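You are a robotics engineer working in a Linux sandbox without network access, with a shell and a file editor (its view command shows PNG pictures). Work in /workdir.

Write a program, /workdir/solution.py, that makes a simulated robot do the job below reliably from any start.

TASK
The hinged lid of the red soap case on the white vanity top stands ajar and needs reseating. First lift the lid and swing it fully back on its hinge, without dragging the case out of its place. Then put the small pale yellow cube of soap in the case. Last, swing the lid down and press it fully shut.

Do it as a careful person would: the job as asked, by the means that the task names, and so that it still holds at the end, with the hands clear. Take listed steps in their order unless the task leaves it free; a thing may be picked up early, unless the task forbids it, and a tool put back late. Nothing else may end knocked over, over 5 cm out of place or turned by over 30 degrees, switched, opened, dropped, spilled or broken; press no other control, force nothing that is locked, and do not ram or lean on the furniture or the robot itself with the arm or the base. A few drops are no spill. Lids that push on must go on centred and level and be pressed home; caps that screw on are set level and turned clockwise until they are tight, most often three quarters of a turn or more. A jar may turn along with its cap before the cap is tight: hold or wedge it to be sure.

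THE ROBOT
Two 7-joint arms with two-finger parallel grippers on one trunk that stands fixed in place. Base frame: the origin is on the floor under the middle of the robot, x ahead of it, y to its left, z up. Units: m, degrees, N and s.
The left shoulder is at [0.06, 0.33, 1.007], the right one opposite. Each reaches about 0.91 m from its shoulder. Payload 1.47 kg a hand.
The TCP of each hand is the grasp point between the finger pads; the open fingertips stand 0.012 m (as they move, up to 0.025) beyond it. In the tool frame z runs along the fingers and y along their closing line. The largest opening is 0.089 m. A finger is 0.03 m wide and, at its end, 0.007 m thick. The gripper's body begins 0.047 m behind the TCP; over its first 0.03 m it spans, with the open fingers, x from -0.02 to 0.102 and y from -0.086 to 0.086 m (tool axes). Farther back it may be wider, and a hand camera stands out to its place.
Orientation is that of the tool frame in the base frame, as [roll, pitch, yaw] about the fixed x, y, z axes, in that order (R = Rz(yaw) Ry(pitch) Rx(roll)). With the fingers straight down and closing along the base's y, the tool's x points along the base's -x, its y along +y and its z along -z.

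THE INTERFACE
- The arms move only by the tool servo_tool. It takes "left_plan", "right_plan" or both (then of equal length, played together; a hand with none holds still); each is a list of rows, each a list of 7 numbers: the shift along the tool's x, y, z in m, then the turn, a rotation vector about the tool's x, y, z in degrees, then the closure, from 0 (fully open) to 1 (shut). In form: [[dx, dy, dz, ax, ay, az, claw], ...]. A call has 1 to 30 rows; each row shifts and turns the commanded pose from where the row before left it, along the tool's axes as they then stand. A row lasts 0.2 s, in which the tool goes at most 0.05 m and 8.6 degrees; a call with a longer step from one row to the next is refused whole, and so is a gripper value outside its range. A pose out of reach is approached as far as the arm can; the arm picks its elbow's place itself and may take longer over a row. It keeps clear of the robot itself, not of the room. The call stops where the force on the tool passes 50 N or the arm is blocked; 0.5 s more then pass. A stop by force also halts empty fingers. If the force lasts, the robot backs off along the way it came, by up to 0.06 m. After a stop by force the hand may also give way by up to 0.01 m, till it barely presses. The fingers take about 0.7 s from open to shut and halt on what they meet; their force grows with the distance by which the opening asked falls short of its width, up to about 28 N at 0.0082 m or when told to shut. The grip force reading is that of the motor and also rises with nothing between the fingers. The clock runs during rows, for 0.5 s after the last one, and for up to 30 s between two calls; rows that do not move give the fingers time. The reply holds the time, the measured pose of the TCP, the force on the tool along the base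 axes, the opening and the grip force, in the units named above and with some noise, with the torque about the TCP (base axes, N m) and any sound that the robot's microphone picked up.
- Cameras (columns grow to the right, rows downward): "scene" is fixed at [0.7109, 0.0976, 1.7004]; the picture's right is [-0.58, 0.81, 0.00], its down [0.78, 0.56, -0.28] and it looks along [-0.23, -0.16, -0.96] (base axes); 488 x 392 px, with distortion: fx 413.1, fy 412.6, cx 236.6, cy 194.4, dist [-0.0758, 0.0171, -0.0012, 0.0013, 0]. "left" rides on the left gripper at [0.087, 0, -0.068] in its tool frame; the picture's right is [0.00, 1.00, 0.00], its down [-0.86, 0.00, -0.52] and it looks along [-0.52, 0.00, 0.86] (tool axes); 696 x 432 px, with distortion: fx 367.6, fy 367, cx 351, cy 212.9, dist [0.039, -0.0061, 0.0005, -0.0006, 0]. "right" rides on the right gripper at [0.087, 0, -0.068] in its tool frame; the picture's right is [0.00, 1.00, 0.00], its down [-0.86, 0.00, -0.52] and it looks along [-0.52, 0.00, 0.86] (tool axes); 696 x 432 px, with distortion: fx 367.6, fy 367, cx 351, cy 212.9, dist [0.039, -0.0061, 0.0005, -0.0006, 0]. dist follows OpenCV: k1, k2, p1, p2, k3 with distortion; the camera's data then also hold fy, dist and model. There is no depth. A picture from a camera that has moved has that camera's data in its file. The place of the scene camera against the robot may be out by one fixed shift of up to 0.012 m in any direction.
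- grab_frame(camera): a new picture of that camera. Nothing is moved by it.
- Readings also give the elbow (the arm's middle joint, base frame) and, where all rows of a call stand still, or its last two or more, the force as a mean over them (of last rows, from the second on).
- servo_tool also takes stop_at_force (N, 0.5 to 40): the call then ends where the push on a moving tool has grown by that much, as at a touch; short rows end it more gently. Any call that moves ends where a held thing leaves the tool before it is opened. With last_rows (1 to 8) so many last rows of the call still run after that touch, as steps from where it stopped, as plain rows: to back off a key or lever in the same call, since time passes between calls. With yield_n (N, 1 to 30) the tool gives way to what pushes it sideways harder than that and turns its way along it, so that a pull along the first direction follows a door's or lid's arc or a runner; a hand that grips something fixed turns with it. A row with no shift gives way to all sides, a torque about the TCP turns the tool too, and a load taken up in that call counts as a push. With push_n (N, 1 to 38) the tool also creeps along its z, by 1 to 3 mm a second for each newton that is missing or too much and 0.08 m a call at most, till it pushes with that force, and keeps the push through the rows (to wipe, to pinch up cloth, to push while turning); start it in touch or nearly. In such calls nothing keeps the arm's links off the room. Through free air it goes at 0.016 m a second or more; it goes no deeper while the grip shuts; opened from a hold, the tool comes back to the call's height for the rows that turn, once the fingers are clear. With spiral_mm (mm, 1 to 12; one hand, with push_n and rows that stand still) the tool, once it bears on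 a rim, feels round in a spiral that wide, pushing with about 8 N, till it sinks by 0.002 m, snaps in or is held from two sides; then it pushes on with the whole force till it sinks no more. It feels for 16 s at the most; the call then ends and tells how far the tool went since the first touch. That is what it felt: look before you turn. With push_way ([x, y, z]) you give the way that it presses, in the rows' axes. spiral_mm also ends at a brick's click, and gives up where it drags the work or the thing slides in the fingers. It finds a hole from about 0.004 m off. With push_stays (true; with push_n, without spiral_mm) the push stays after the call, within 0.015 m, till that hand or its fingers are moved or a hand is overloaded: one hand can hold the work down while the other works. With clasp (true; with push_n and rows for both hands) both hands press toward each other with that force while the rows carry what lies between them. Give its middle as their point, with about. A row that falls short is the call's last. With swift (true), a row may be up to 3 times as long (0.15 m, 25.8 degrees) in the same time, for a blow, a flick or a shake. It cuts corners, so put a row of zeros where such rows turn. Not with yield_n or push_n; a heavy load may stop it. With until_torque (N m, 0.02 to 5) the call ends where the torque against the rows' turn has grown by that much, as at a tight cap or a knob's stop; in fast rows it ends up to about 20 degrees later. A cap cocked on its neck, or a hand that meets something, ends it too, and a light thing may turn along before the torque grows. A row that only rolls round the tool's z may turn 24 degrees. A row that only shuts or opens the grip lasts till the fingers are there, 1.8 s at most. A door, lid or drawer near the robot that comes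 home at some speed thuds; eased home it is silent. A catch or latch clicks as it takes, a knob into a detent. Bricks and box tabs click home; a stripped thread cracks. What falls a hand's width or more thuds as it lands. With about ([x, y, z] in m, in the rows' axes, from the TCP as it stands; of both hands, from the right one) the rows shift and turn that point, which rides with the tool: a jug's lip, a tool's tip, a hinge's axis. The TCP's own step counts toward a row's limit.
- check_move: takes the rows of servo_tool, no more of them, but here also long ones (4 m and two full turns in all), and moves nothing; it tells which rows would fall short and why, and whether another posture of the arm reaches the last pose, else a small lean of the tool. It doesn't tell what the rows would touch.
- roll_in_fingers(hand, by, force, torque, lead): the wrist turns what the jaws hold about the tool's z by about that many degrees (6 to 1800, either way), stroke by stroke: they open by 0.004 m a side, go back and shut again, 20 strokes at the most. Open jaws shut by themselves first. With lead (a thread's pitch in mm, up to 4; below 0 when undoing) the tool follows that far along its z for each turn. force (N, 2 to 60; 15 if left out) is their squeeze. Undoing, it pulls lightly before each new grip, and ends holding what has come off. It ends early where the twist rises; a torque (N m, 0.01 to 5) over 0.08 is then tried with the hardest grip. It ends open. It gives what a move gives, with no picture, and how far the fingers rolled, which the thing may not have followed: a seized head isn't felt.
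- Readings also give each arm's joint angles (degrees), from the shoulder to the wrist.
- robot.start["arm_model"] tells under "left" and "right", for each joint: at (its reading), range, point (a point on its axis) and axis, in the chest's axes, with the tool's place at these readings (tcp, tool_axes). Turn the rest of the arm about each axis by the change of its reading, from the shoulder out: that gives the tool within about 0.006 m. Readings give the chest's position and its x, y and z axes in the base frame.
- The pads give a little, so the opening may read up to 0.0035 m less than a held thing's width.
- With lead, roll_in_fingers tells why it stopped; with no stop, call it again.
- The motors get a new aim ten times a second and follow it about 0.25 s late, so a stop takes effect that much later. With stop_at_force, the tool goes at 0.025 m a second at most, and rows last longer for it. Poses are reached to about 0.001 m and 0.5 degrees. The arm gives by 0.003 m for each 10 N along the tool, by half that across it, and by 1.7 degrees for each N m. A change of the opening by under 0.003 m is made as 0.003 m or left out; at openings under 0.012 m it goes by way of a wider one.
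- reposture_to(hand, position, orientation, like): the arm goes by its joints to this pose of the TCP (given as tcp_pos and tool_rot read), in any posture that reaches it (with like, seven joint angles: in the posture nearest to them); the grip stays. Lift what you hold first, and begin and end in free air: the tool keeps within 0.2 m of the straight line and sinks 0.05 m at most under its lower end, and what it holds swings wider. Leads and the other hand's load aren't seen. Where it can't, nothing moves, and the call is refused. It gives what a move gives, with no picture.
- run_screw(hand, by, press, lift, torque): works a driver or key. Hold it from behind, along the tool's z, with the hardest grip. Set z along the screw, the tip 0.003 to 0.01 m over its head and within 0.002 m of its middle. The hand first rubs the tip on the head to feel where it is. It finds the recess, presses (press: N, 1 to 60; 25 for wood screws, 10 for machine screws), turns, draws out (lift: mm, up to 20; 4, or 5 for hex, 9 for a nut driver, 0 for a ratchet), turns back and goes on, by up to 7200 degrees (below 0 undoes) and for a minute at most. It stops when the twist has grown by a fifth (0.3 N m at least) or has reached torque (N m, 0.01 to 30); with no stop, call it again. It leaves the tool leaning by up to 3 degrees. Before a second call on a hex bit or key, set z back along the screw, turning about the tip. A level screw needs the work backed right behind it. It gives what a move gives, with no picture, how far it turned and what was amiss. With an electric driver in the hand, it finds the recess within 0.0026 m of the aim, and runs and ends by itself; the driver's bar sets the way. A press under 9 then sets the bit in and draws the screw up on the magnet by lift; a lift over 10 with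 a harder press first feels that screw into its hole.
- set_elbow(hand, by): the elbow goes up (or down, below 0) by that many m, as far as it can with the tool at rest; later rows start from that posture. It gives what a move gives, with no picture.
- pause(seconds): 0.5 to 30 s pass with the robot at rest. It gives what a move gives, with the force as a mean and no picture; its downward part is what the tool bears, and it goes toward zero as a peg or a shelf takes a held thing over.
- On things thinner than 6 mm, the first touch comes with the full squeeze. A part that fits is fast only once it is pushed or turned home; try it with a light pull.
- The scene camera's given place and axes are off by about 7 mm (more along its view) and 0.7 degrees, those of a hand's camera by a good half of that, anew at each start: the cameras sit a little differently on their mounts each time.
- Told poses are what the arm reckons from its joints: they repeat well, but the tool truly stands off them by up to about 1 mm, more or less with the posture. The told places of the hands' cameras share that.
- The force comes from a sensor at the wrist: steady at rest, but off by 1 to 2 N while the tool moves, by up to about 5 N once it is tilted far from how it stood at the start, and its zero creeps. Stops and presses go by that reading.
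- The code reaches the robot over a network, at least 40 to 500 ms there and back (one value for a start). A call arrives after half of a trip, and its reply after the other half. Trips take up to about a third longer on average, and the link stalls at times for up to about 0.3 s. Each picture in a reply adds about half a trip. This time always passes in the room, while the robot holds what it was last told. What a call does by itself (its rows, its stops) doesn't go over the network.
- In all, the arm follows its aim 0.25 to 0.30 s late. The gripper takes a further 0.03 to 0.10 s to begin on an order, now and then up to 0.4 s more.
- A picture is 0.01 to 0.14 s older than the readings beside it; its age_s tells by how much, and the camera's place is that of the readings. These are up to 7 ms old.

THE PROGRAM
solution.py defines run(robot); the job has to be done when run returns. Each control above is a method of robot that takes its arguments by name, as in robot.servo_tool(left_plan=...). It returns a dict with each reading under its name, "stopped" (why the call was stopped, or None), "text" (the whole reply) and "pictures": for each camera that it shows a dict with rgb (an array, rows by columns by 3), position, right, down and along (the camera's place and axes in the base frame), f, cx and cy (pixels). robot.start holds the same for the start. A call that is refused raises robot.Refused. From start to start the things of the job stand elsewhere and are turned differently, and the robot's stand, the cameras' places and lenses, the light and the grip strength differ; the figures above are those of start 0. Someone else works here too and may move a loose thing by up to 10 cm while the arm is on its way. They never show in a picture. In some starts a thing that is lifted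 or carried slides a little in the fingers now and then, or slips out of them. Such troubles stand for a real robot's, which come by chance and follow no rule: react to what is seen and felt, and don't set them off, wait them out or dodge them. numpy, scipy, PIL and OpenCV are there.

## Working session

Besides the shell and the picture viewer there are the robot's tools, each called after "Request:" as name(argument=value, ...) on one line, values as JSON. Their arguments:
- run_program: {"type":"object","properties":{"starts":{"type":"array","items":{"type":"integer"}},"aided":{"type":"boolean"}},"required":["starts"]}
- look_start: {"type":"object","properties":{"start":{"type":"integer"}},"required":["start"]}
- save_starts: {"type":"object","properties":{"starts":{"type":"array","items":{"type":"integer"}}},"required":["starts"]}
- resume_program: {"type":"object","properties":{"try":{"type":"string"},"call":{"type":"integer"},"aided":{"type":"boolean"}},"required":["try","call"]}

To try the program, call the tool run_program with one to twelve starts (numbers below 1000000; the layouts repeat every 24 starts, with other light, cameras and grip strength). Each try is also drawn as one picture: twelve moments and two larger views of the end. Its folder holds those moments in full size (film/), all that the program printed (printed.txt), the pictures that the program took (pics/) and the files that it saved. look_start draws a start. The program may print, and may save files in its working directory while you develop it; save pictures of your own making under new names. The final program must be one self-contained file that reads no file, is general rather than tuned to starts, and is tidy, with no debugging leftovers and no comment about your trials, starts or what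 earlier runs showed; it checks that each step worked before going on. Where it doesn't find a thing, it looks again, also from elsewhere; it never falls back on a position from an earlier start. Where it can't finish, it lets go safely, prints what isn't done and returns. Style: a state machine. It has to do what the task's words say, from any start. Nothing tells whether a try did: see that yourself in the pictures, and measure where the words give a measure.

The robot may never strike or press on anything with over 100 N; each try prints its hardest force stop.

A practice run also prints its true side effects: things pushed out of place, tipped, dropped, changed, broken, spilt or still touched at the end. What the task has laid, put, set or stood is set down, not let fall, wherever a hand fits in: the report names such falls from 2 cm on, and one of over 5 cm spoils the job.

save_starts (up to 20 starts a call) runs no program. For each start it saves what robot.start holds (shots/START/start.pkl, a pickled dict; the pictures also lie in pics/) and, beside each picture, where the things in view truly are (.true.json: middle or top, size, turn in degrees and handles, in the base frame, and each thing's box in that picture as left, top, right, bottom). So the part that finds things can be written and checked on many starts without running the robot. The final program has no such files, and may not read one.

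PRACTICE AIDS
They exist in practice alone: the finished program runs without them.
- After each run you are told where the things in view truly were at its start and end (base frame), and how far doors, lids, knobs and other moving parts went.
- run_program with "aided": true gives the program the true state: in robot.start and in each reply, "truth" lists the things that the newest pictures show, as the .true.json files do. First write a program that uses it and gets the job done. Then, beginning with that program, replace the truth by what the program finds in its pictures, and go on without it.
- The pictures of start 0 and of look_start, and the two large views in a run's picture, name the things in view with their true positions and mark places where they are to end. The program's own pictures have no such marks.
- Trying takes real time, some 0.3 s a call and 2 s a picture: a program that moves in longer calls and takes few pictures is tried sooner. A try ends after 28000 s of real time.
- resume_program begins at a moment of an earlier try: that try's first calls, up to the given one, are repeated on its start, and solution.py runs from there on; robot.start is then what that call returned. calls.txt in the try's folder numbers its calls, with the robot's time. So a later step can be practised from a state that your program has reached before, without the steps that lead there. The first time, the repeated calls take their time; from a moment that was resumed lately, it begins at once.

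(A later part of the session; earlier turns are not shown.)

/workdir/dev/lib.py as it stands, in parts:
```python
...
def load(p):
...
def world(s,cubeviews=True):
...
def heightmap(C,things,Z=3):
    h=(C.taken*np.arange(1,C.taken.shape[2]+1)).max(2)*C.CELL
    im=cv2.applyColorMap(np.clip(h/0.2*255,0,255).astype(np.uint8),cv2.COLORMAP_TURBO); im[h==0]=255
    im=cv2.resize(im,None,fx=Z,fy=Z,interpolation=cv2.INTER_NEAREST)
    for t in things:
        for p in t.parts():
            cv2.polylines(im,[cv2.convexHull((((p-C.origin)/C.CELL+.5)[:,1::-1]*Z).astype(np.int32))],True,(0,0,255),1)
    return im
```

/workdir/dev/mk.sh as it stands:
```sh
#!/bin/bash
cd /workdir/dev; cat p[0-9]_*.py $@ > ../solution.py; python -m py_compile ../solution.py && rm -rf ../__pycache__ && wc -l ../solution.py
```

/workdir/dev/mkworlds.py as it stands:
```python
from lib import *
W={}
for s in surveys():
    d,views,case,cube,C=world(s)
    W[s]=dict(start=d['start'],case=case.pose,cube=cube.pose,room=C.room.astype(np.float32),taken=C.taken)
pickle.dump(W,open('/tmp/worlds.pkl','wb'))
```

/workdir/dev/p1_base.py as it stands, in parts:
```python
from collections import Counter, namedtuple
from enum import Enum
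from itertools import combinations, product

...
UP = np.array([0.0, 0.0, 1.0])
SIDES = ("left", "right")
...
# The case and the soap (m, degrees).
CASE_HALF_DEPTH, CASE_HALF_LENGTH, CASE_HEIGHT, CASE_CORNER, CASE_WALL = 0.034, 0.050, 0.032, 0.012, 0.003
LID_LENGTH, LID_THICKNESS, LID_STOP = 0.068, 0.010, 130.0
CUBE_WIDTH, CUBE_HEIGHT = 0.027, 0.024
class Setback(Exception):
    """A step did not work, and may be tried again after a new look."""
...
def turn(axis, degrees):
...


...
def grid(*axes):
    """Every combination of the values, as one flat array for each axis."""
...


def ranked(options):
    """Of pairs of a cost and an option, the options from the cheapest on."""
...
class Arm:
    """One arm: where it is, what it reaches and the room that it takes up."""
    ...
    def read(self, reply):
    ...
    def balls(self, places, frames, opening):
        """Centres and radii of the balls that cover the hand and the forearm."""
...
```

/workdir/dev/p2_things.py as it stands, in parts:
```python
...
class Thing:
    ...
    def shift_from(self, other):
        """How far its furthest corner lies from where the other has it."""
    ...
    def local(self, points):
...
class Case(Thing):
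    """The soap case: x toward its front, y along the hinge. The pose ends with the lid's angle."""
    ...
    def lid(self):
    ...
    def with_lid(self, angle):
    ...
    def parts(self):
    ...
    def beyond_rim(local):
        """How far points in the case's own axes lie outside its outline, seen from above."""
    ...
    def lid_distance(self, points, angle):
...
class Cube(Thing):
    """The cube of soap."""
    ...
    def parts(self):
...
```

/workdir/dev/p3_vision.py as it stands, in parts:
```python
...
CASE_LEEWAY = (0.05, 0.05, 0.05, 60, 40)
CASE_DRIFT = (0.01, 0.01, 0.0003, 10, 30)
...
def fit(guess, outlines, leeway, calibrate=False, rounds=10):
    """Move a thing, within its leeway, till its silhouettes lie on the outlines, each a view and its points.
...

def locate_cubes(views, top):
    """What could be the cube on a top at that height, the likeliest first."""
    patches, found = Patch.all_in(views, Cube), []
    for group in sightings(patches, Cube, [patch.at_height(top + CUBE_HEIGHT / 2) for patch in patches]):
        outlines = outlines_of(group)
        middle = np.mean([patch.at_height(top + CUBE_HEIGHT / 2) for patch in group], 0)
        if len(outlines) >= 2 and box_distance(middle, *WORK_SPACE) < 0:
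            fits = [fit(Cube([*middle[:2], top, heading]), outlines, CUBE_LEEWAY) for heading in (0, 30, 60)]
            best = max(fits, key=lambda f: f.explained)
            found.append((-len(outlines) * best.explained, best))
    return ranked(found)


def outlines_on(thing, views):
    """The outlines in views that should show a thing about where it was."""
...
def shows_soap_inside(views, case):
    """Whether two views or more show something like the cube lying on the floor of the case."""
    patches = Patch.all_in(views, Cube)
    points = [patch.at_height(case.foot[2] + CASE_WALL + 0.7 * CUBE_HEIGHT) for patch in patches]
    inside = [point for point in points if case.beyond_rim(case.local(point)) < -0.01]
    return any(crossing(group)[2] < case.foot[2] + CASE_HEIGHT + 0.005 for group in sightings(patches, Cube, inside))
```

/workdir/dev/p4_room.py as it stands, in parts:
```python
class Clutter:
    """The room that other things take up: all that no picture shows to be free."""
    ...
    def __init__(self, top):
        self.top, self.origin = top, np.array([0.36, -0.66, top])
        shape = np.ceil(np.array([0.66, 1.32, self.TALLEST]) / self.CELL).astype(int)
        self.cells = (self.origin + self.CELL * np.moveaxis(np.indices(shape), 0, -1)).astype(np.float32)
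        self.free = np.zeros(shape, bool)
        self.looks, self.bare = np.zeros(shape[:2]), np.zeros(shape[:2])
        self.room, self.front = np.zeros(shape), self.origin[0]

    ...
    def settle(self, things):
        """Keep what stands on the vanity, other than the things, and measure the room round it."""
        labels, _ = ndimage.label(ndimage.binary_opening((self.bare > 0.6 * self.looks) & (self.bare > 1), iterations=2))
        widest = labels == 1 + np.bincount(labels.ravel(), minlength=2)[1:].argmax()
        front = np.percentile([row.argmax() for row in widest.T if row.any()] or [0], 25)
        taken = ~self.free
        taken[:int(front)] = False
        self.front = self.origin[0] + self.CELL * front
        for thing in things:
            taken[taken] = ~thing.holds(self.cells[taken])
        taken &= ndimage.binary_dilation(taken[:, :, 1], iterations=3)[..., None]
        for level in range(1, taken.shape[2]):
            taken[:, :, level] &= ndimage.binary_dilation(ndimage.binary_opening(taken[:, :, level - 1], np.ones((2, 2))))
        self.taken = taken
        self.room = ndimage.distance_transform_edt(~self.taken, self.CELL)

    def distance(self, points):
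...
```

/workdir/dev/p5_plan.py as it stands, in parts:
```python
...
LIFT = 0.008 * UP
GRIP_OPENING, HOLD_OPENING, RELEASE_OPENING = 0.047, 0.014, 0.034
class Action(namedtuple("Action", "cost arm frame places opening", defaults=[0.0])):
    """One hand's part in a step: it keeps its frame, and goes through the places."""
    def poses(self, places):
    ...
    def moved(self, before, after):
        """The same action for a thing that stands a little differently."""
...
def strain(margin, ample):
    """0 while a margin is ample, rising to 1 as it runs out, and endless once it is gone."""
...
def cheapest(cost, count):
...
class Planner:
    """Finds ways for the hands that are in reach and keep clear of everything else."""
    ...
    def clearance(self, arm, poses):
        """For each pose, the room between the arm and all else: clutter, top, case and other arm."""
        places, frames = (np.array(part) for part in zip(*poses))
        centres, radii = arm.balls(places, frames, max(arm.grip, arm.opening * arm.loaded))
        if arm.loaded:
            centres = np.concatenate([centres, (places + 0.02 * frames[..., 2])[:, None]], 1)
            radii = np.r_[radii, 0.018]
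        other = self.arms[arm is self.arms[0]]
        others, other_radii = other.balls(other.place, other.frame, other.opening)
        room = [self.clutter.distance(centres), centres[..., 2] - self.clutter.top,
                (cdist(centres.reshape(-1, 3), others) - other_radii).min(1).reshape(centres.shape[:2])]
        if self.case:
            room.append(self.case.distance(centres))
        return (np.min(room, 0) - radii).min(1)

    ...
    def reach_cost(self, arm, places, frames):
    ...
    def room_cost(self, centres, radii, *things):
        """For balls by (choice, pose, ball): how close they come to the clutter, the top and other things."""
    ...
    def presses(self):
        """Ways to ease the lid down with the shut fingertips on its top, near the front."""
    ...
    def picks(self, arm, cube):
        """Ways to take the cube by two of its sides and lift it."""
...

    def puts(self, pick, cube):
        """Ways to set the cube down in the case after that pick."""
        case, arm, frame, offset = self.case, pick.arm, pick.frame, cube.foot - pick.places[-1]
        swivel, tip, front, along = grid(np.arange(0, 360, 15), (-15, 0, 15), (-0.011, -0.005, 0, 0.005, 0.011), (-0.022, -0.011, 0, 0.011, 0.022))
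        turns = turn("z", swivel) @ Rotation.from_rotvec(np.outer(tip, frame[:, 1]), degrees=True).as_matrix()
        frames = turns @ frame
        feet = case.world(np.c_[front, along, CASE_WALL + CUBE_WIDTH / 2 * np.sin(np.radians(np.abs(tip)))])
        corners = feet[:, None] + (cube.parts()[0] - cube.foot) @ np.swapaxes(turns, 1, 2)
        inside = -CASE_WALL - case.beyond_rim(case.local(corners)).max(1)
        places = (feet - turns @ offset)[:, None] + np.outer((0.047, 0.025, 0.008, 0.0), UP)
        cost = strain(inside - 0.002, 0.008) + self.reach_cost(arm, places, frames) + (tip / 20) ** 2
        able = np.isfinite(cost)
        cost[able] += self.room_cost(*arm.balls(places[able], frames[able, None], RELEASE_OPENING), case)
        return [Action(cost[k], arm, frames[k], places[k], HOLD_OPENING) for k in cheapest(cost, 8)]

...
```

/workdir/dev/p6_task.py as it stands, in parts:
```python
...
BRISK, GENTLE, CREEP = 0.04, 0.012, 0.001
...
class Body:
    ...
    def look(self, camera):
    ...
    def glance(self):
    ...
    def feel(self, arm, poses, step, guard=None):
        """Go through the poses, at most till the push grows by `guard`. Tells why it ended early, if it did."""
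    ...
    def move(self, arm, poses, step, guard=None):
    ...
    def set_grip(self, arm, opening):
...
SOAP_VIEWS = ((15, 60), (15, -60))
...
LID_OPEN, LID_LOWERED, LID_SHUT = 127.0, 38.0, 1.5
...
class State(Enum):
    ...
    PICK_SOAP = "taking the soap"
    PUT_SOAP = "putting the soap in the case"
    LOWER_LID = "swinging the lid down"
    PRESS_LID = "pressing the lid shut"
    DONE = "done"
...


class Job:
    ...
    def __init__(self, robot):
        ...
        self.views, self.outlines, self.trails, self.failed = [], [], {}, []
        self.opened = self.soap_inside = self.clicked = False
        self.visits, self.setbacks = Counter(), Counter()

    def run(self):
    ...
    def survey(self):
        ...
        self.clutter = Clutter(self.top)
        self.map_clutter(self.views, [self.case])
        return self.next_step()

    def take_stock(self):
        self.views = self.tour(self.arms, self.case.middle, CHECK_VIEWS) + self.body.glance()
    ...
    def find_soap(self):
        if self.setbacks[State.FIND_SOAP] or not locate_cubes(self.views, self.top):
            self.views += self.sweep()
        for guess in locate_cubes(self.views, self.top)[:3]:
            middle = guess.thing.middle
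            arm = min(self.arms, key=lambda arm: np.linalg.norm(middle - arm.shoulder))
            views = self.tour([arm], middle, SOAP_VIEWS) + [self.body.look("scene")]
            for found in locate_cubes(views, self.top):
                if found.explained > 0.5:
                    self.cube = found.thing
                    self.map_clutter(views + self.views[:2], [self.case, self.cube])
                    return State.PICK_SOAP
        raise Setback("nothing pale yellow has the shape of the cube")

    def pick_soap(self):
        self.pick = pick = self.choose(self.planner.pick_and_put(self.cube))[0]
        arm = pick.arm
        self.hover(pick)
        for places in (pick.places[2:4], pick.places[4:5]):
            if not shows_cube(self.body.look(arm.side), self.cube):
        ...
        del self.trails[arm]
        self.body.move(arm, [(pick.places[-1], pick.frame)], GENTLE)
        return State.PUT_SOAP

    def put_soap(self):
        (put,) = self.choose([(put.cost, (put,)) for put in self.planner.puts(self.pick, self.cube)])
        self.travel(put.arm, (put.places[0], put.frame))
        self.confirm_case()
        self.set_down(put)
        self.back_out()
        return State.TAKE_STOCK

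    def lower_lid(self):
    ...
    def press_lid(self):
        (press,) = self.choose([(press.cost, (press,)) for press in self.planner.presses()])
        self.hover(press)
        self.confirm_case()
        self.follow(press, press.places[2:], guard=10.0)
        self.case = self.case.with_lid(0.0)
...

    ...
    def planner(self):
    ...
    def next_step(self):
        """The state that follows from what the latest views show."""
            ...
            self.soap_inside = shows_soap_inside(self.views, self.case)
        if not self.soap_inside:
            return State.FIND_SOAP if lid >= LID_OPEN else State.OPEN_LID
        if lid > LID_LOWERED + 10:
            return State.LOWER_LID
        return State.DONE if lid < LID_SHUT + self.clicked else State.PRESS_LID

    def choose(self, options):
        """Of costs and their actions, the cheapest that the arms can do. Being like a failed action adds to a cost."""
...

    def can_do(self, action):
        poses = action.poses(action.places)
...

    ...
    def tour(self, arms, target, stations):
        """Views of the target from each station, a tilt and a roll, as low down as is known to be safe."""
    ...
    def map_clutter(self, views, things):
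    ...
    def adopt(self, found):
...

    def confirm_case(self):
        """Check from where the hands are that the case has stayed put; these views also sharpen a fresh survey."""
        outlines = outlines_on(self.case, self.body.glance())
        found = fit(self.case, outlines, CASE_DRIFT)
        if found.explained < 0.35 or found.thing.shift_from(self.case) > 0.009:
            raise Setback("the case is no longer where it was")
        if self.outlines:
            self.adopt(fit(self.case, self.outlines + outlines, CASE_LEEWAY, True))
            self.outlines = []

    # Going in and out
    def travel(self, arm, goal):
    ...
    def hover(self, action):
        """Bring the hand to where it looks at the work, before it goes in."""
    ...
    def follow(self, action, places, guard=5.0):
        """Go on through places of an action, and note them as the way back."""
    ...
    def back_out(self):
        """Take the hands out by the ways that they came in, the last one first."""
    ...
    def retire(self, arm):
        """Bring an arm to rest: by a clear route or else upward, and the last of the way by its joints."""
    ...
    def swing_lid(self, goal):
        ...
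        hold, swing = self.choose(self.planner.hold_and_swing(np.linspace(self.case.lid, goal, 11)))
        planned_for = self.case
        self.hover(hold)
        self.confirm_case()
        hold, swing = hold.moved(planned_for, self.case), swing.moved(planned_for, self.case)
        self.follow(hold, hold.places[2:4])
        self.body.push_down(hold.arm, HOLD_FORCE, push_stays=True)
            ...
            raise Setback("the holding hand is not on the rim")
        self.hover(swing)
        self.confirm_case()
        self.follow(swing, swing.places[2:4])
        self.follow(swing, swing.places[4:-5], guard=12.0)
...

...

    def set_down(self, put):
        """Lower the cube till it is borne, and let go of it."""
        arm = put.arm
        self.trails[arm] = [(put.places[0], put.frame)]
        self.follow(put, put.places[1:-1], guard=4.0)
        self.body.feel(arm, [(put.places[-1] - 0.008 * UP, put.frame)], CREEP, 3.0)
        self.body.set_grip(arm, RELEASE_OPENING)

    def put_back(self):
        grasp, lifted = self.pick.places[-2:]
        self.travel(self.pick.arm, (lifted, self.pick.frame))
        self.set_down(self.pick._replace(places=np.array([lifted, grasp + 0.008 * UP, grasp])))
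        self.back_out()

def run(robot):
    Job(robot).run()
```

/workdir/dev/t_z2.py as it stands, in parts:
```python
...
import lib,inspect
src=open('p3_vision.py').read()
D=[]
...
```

```bash
cd /workdir/dev; cp -r /workdir/dev /tmp/dev_bak1; python - <<'E'
s=open('p5_plan.py').read()
old=s[s.index("    def puts(self, pick, cube):"):]
new='''    def lowerings(self, pick, cube, turns, feet, cost):
        """Ways to lower the picked cube, turned so, onto those feet, each of which comes with a cost."""
        arm, frames = pick.arm, turns @ pick.frame
        places = (feet - turns @ (cube.foot - pick.places[-1]))[:, None] + np.outer((0.047, 0.022, 0.008, 0.0), UP)
        cost = cost + self.reach_cost(arm, places, frames)
        able = np.isfinite(cost)
        cost[able] += self.room_cost(*arm.balls(places[able], frames[able, None], RELEASE_OPENING), self.case)
        return [Action(cost[k], arm, frames[k], places[k], HOLD_OPENING) for k in cheapest(cost, 12)]

    def puts_inside(self, pick, cube):
        """Ways to set the picked cube down in the case."""
        swivel, tip, front, along = grid(np.arange(0, 360, 15), (-15, 0, 15),
                                         np.linspace(-0.011, 0.011, 5), np.linspace(-0.022, 0.022, 5))
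        turns = turn("z", swivel) @ Rotation.from_rotvec(np.outer(tip, pick.frame[:, 1]), degrees=True).as_matrix()
        feet = self.case.world(np.c_[front, along, CASE_FLOOR + CUBE_WIDTH / 2 * np.sin(np.radians(np.abs(tip)))])
        corners = feet[:, None] + (cube.parts()[0] - cube.foot) @ np.swapaxes(turns, 1, 2)
        inside = -CASE_WALL - self.case.beyond_rim(self.case.local(corners)).max(1)
        return self.lowerings(pick, cube, turns, feet, strain(inside - 0.002, 0.008) + (tip / 20) ** 2)

    def puts_aside(self, pick, cube):
        """Ways to set the picked cube down on the top again, close by and well clear of the open lid."""
        x, y, swivel = grid(*[np.linspace(-0.15, 0.15, 16)] * 2, (-30, 0, 30))
        feet = cube.foot + np.c_[x, y, 0 * x]
        cost = strain(self.case.lid_distance(feet + 0.07 * UP, LID_STOP) - 0.055, 0.045)
        cost += strain(self.clutter.bare_round(feet) - 0.02, 0.04) + 4 * np.hypot(x, y) + (swivel / 90) ** 2
        return self.lowerings(pick, cube, turn("z", swivel), feet, cost)

    def pick_and_put(self, cube, aside=False):
        """Pairs of a pick and a put, each with its cost."""
        pairs, puts = [], self.puts_aside if aside else self.puts_inside
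        for pick in ranked((pick.cost, pick) for arm in self.arms for pick in self.picks(arm, cube)):
            if len(pairs) >= 8 and pick.cost > min(cost for cost, _ in pairs):
                break
            pairs += [(pick.cost + put.cost, (pick, put)) for put in puts(pick, cube)[:1]]
        return pairs
'''
s=s.replace(old,new)
open('p5_plan.py','w').write(s)

s=open('p1_base.py').read()
s=s.replace("CASE_HALF_DEPTH, CASE_HALF_LENGTH, CASE_HEIGHT, CASE_CORNER, CASE_WALL = 0.034, 0.050, 0.032, 0.012, 0.003",
"CASE_HALF_DEPTH, CASE_HALF_LENGTH, CASE_HEIGHT = 0.034, 0.050, 0.032\nCASE_CORNER, CASE_WALL, CASE_FLOOR = 0.012, 0.003, 0.004")
open('p1_base.py','w').write(s)
s=open('p3_vision.py').read()
s=s.replace("case.foot[2] + CASE_WALL + 0.7","case.foot[2] + CASE_FLOOR + 0.7")
open('p3_vision.py','w').write(s)

s=open('p4_room.py').read()
s=s.replace("self.room, self.front = np.zeros(shape), self.origin[0]","self.room, self.ground, self.front = np.zeros(shape), np.zeros(shape[:2]), self.origin[0]")
s=s.replace('''        self.taken = taken
        self.room = ndimage.distance_transform_edt(~self.taken, self.CELL)
''','''        self.room = ndimage.distance_transform_edt(~taken, self.CELL)
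        self.ground = ndimage.distance_transform_edt(widest, self.CELL)
''')
s=s.rstrip('\n')+'''

    def bare_round(self, points):
        """How far the top is seen to be bare all round the points."""
        return ndimage.map_coordinates(self.ground, ((points - self.origin) / self.CELL).T[:2], order=1)
'''
open('p4_room.py','w').write(s)
s=open('lib.py').read()
s=s.replace("h=(C.taken*np.arange(1,C.taken.shape[2]+1)).max(2)*C.CELL","h=((C.room==0)*np.arange(1,C.room.shape[2]+1)).max(2)*C.CELL")
open('lib.py','w').write(s)
s=open('mkworlds.py').read()
s=s.replace("taken=C.taken","ground=C.ground,front=C.front")
open('mkworlds.py','w').write(s)
E
python mkworlds.py; cat > t_aside.py <<'E'
from lib import *
W=pickle.load(open('/tmp/worlds.pkl','rb'))
ims=[]
for s,w in W.items():
    arms=[Arm(x,w['start']) for x in SIDES]
    case,cube=Case(w['case']),Cube(w['cube'])
    C=Clutter(case.foot[2]); C.room,C.ground,C.front=w['room'],w['ground'],w['front']
    P=Planner(arms,case.with_lid(130),C).pick_and_put(cube)
    A=Planner(arms,case,C).pick_and_put(cube,True)
    def d(P):
        if not P: return None
        c,(a,b)=min(P,key=lambda x:x[0]); return round(a.cost,2),round(b.cost,2),a.arm.side[0],round(np.degrees(np.arccos(-a.frame[2,2]))),np.round((b.places[-1]-a.places[-1])[:2]*1e3).tolist()
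    print(s,d(P),d(A))
    if s in(3,7,11,20,1,21):
        g=cv2.applyColorMap(np.clip(C.ground/0.08*255,0,255).astype(np.uint8),cv2.COLORMAP_VIRIDIS); g=cv2.resize(g,None,fx=3,fy=3,interpolation=cv2.INTER_NEAREST)
        c,(a,b)=min(A,key=lambda x:x[0]); new=Cube(cube.pose+[*(b.places[-1]-a.places[-1]),0])
        for t in (case.with_lid(130),cube,new):
            for p in t.parts(): cv2.polylines(g,[cv2.convexHull((((p-C.origin)/C.CELL+.5)[:,1::-1]*3).astype(np.int32))],True,(0,0,255) if t is not new else (255,255,255),1)
        ims.append(g)
cv2.imwrite('/workdir/view/sheet.png',np.vstack([np.hstack(ims[k:k+2]) for k in range(0,6,2)]))
E
python t_aside.py
```

```text
0 (np.float64(0.18), np.float64(0.15), 'r', 30, [111.0, 154.0]) (np.float64(0.05), np.float64(0.34), 'l', 15, [-50.0, 70.0])
1 (np.float64(0.87), np.float64(0.0), 'l', 8, [-57.0, -126.0]) (np.float64(0.08), np.float64(0.5), 'l', 15, [-50.0, 50.0])
2 (np.float64(0.2), np.float64(0.04), 'l', 23, [-101.0, 190.0]) (np.float64(0.18), np.float64(0.35), 'l', 30, [-70.0, 10.0])
3 (np.float64(0.01), np.float64(0.0), 'l', 0, [5.0, 88.0]) (np.float64(0.0), np.float64(0.35), 'r', 0, [50.0, -70.0])
4 (np.float64(0.06), np.float64(0.01), 'r', 15, [86.0, 134.0]) (np.float64(0.06), np.float64(0.42), 'r', 15, [-10.0, -70.0])
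5 (np.float64(0.0), np.float64(0.23), 'l', 0, [153.0, 297.0]) (np.float64(0.0), np.float64(0.34), 'l', 0, [50.0, 70.0])
6 (np.float64(0.18), np.float64(0.29), 'l', 30, [41.0, 461.0]) (np.float64(0.05), np.float64(0.34), 'r', 15, [30.0, 70.0])
7 (np.float64(0.38), np.float64(0.02), 'l', 23, [-53.0, -107.0]) (np.float64(0.0), np.float64(0.36), 'l', 0, [50.0, 70.0])
8 (np.float64(0.01), np.float64(0.0), 'l', 7, [-8.0, 170.0]) (np.float64(0.01), np.float64(0.36), 'r', 8, [50.0, -70.0])
9 (np.float64(0.18), np.float64(0.02), 'l', 23, [173.0, 240.0]) (np.float64(0.01), np.float64(0.35), 'r', 8, [30.0, 70.0])
10 (np.float64(0.5), np.float64(0.79), 'l', 38, [88.0, 362.0]) (np.float64(0.18), np.float64(0.33), 'r', 30, [30.0, 70.0])
11 (np.float64(0.18), np.float64(0.77), 'r', 30, [-35.0, 100.0]) (np.float64(0.01), np.float64(0.38), 'l', 8, [-30.0, -90.0])
12 (np.float64(0.53), np.float64(0.51), 'l', 38, [-239.0, 134.0]) (np.float64(0.48), np.float64(0.32), 'l', 45, [-70.0, -30.0])
13 (np.float64(1.38), np.float64(0.56), 'l', 30, [-135.0, 14.0]) (np.float64(1.54), np.float64(0.5), 'l', 23, [-48.0, -66.0])
14 (np.float64(1.42), np.float64(0.95), 'l', 22, [-65.0, -122.0]) (np.float64(1.42), np.float64(0.42), 'l', 22, [-90.0, 10.0])
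19 (np.float64(0.01), np.float64(0.0), 'l', 8, [148.0, 322.0]) (np.float64(0.0), np.float64(0.33), 'l', 0, [70.0, 30.0])
20 (np.float64(1.52), np.float64(0.45), 'l', 38, [18.0, -108.0]) (np.float64(0.17), np.float64(0.47), 'l', 8, [90.0, 70.0])
21 (np.float64(0.1), np.float64(0.0), 'r', 23, [-43.0, -88.0]) (np.float64(0.18), np.float64(0.34), 'l', 30, [-70.0, 30.0])
22 (np.float64(0.05), np.float64(0.04), 'l', 15, [-32.0, -208.0]) (np.float64(0.01), np.float64(0.31), 'l', 8, [-70.0, -30.0])
23 (np.float64(0.0), np.float64(0.0), 'l', 0, [74.0, -117.0]) (np.float64(0.01), np.float64(0.38), 'l', 8, [90.0, 30.0])
```

View /workdir/view/sheet.png

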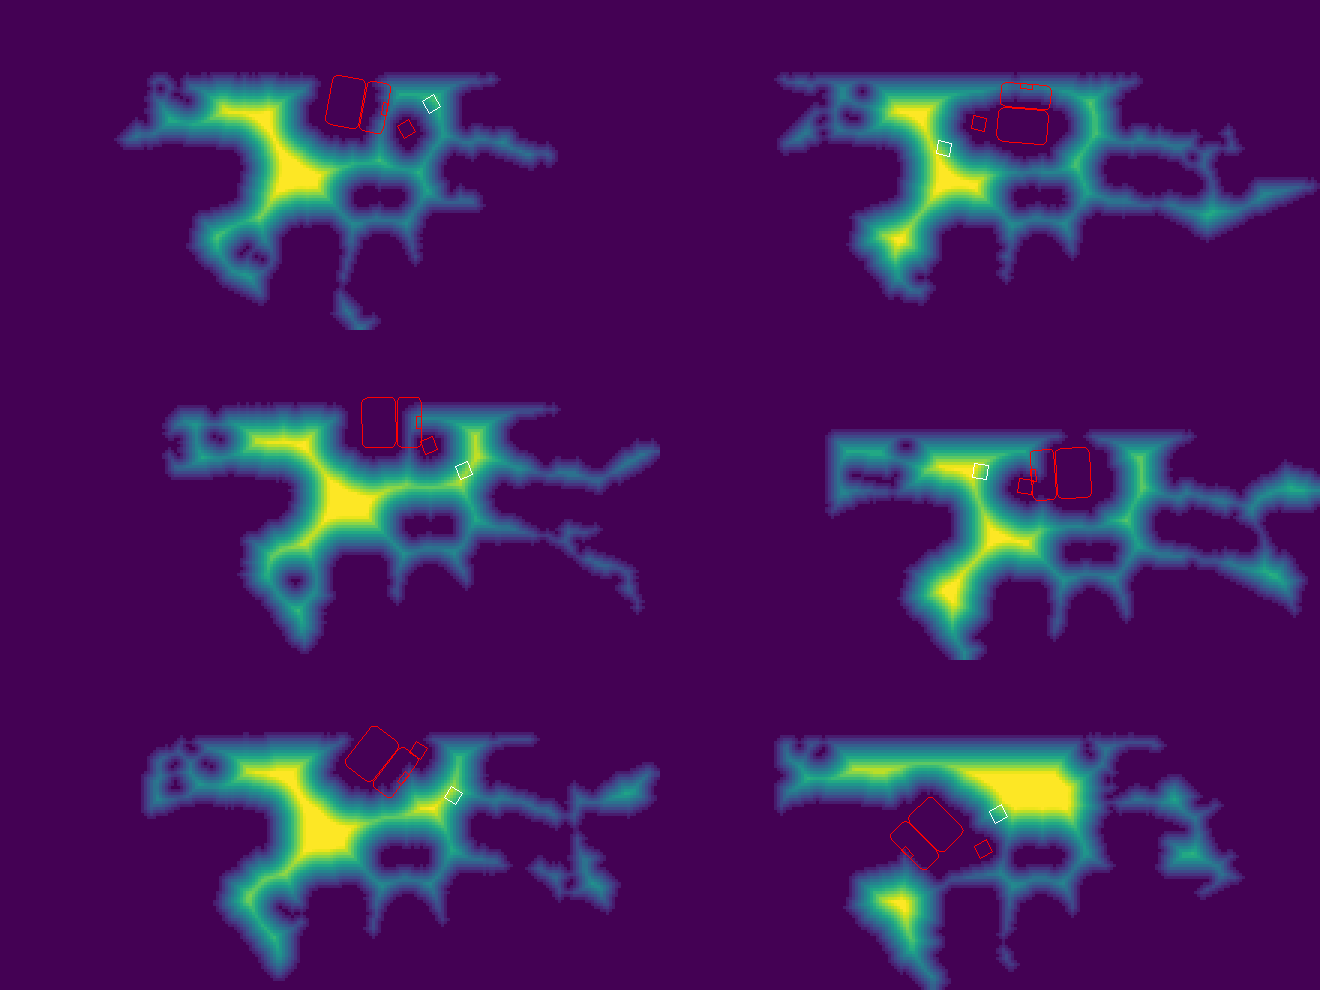

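```bash
cd /workdir/dev; python - <<'E'
s=open('p6_task.py').read()
def rep(a,b,n=1):
    global s
    assert s.count(a)==n,(a,s.count(a))
    s=s.replace(a,b)
rep('''    PUT_SOAP = "putting the soap in the case"
''','''    SET_ASIDE = "setting the soap down out of the lid's way"
    PUT_SOAP = "putting the soap in the case"
''')
rep("self.opened = self.soap_inside = self.clicked = False","self.opened = self.soap_in_the_way = self.soap_inside = self.clicked = False")
rep('''            if arm.loaded:
                self.put_back()
            self.retire(arm)
''','''            if arm.loaded:
                self.set_aside()
            self.retire(arm)
''')
rep('''        self.map_clutter(self.views, [self.case])
        return self.next_step()
''','''        self.map_clutter(self.views, [self.case])
        self.soap_in_the_way = any(self.lid_would_hinder(cube) for cube in locate_cubes(self.views, self.top)[:1])
        return self.next_step()
''')
rep('''        for guess in locate_cubes(self.views, self.top)[:3]:
            middle = guess.thing.middle
            arm = min(self.arms, key=lambda arm: np.linalg.norm(middle - arm.shoulder))
            views = self.tour([arm], middle, SOAP_VIEWS) + [self.body.look("scene")]
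            for found in locate_cubes(views, self.top):
                if found.explained > 0.5:
                    self.cube = found.thing
                    self.map_clutter(views + self.views[:2], [self.case, self.cube])
                    return State.PICK_SOAP
''','''        for guess in locate_cubes(self.views, self.top, 0.0)[:3]:
            arm = min(self.arms, key=lambda arm: np.linalg.norm(guess.middle - arm.shoulder))
            views = self.tour([arm], guess.middle, SOAP_VIEWS) + [self.body.look("scene")]
            cubes = locate_cubes(views, self.top)
            if cubes:
                self.cube = cubes[0]
                self.map_clutter(views + self.views[:2], [self.case, self.cube])
                return State.PICK_SOAP
''')
rep("not locate_cubes(self.views, self.top):","not locate_cubes(self.views, self.top, 0.0):")
rep("self.choose(self.planner.pick_and_put(self.cube))[0]","self.choose(self.planner.pick_and_put(self.cube, self.soap_in_the_way))[0]")
rep("for places in (pick.places[2:4], pick.places[4:5]):","for places in (pick.places[2:4], pick.places[4:]):")
rep('''        self.body.move(arm, [(pick.places[-1], pick.frame)], GENTLE)
        return State.PUT_SOAP

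    def put_soap(self):
        (put,) = self.choose([(put.cost, (put,)) for put in self.planner.puts(self.pick, self.cube)])
        self.travel(put.arm, (put.places[0], put.frame))
        self.confirm_case()
        self.set_down(put)
        self.back_out()
        return State.TAKE_STOCK
''','''        self.body.move(arm, pick.poses(pick.places[:1:-1] + LIFT), GENTLE)
        return State.SET_ASIDE if self.soap_in_the_way else State.PUT_SOAP

    def set_aside(self):
        put = self.choose_one(self.planner.puts_aside(self.pick, self.cube))
        self.travel(put.arm, (put.places[0], put.frame))
        self.set_down(put)
        return State.SURVEY

    def put_soap(self):
        put = self.choose_one(self.planner.puts_inside(self.pick, self.cube))
        self.travel(put.arm, (put.places[0], put.frame))
        self.set_down(*self.confirm_case(put))
        return State.TAKE_STOCK
''')
rep('''        (press,) = self.choose([(press.cost, (press,)) for press in self.planner.presses()])
        self.hover(press)
        self.confirm_case()
''','''        press = self.choose_one(self.planner.presses())
        self.hover(press)
        (press,) = self.confirm_case(press)
''')
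rep('''        if not self.soap_inside:
            return State.FIND_SOAP if lid >= LID_OPEN else State.OPEN_LID
        if lid > LID_LOWERED + 10:
            return State.LOWER_LID
        return State.DONE if lid < LID_SHUT + self.clicked else State.PRESS_LID
''','''        if not self.soap_inside and not self.soap_in_the_way:
            return State.FIND_SOAP if lid >= LID_OPEN else State.OPEN_LID
        if lid > LID_LOWERED + 10:
            return State.LOWER_LID
        if not self.soap_inside:
            return State.FIND_SOAP
        return State.DONE if lid < LID_SHUT + self.clicked else State.PRESS_LID

    def lid_would_hinder(self, cube):
        """Whether the cube is so hard to take with the lid swung back that it had better be moved first."""
        clutter, costs = copy(self.clutter), []
        clutter.settle([self.case, cube])
        for lid, aside in ((LID_STOP, False), (min(self.case.lid, LID_LOWERED), True)):
            pairs = Planner(self.arms, self.case.with_lid(lid), clutter).pick_and_put(cube, aside)
            costs.append(min([cost for cost, _ in pairs], default=np.inf))
        return costs[0] > costs[1] + (4.0 if self.opened else 1.2)
''')
rep('''    def can_do(self, action):''','''    def choose_one(self, actions):
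        return self.choose([(action.cost, [action]) for action in actions])[0]

    def can_do(self, action):''')
rep('''    def confirm_case(self):
        """Check from where the hands are that the case has stayed put; these views also sharpen a fresh survey."""
        outlines = outlines_on(self.case, self.body.glance())
        found = fit(self.case, outlines, CASE_DRIFT)
        if found.explained < 0.35 or found.thing.shift_from(self.case) > 0.009:
            raise Setback("the case is no longer where it was")
        if self.outlines:
            self.adopt(fit(self.case, self.outlines + outlines, CASE_LEEWAY, True))
            self.outlines = []
''','''    def confirm_case(self, *actions):
        """Check from where the hands are that the case has stayed put, and fit the actions to what is seen of it."""
        before, outlines = self.case, outlines_on(self.case, self.body.glance())
        found = fit(before, outlines, CASE_DRIFT)
        if found.explained < 0.35 or found.thing.shift_from(before) > 0.010:
            raise Setback("the case is no longer where it was")
        if found.thing.shift_from(before) > 0.005 and found.explained > 0.55:
            self.case = found.thing.with_lid(before.lid)
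        elif self.outlines:
            self.adopt(fit(before, self.outlines + outlines, CASE_LEEWAY, True))
        self.outlines = []
        return [action.moved(before, self.case) for action in actions]
''')
rep('''        planned_for = self.case
        self.hover(hold)
        self.confirm_case()
        hold, swing = hold.moved(planned_for, self.case), swing.moved(planned_for, self.case)
''','''        self.hover(hold)
        hold, swing = self.confirm_case(hold, swing)
''')
rep('''        self.hover(swing)
        self.confirm_case()
''','''        self.hover(swing)
        (swing,) = self.confirm_case(swing)
''')
a=s.index("    def set_down(self, put):"); b=s.index("def run(robot)")
s=s[:a]+'''    def set_down(self, put):
        """Lower the cube till it is borne, let go of it and back out."""
        arm = put.arm
        self.trails[arm] = put.poses(put.places[:1])
        self.follow(put, put.places[1:2], guard=4.0)
        if not self.body.feel(arm, put.poses(put.places[2:3]), GENTLE, 3.0):
            self.body.feel(arm, put.poses(put.places[3:] - 0.010 * UP), CREEP, 3.0)
        self.body.set_grip(arm, RELEASE_OPENING)
        self.back_out()


'''+s[b:]
open('p6_task.py','w').write(s)

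s=open('p3_vision.py').read()
rep('''def locate_cubes(views, top):
    """What could be the cube on a top at that height, the likeliest first."""''','''def locate_cubes(views, top, least_explained=0.5):
    """What could be the cube on a top at that height, the likeliest first."""''')
rep('''            found.append((-len(outlines) * best.explained, best))
''','''            if best.explained >= least_explained:
                found.append((-len(outlines) * best.explained, best.thing))
''')
open('p3_vision.py','w').write(s)
s=open('p1_base.py').read()
rep("from enum import Enum\n","from copy import copy\nfrom enum import Enum\n")
open('p1_base.py','w').write(s)
E
grep -n "def moved" -A4 p5_plan.py; ./mk.sh dbg.py
```

```text
17:    def moved(self, before, after):
18-        """The same action for a thing that stands a little differently."""
19-        return self._replace(places=after.world(before.local(self.places)))
20-
21-    def is_like(self, other):
1402 ../solution.py
```

```bash
cd /workdir/dev; python - <<'E'
s=open('p6_task.py').read()
a='''        if not self.body.feel(arm, put.poses(put.places[2:3]), GENTLE, 3.0):
            self.body.feel(arm, put.poses(put.places[3:] - 0.010 * UP), CREEP, 3.0)
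'''
b='''        self.body.feel(arm, put.poses(put.places[2:3]), GENTLE, 4.0)
        self.body.feel(arm, put.poses(put.places[3:] - 0.010 * UP), CREEP, 3.0)
'''
assert a in s
open('p6_task.py','w').write(s.replace(a,b))
E
./mk.sh dbg.py
```

```text
1402 ../solution.py
```

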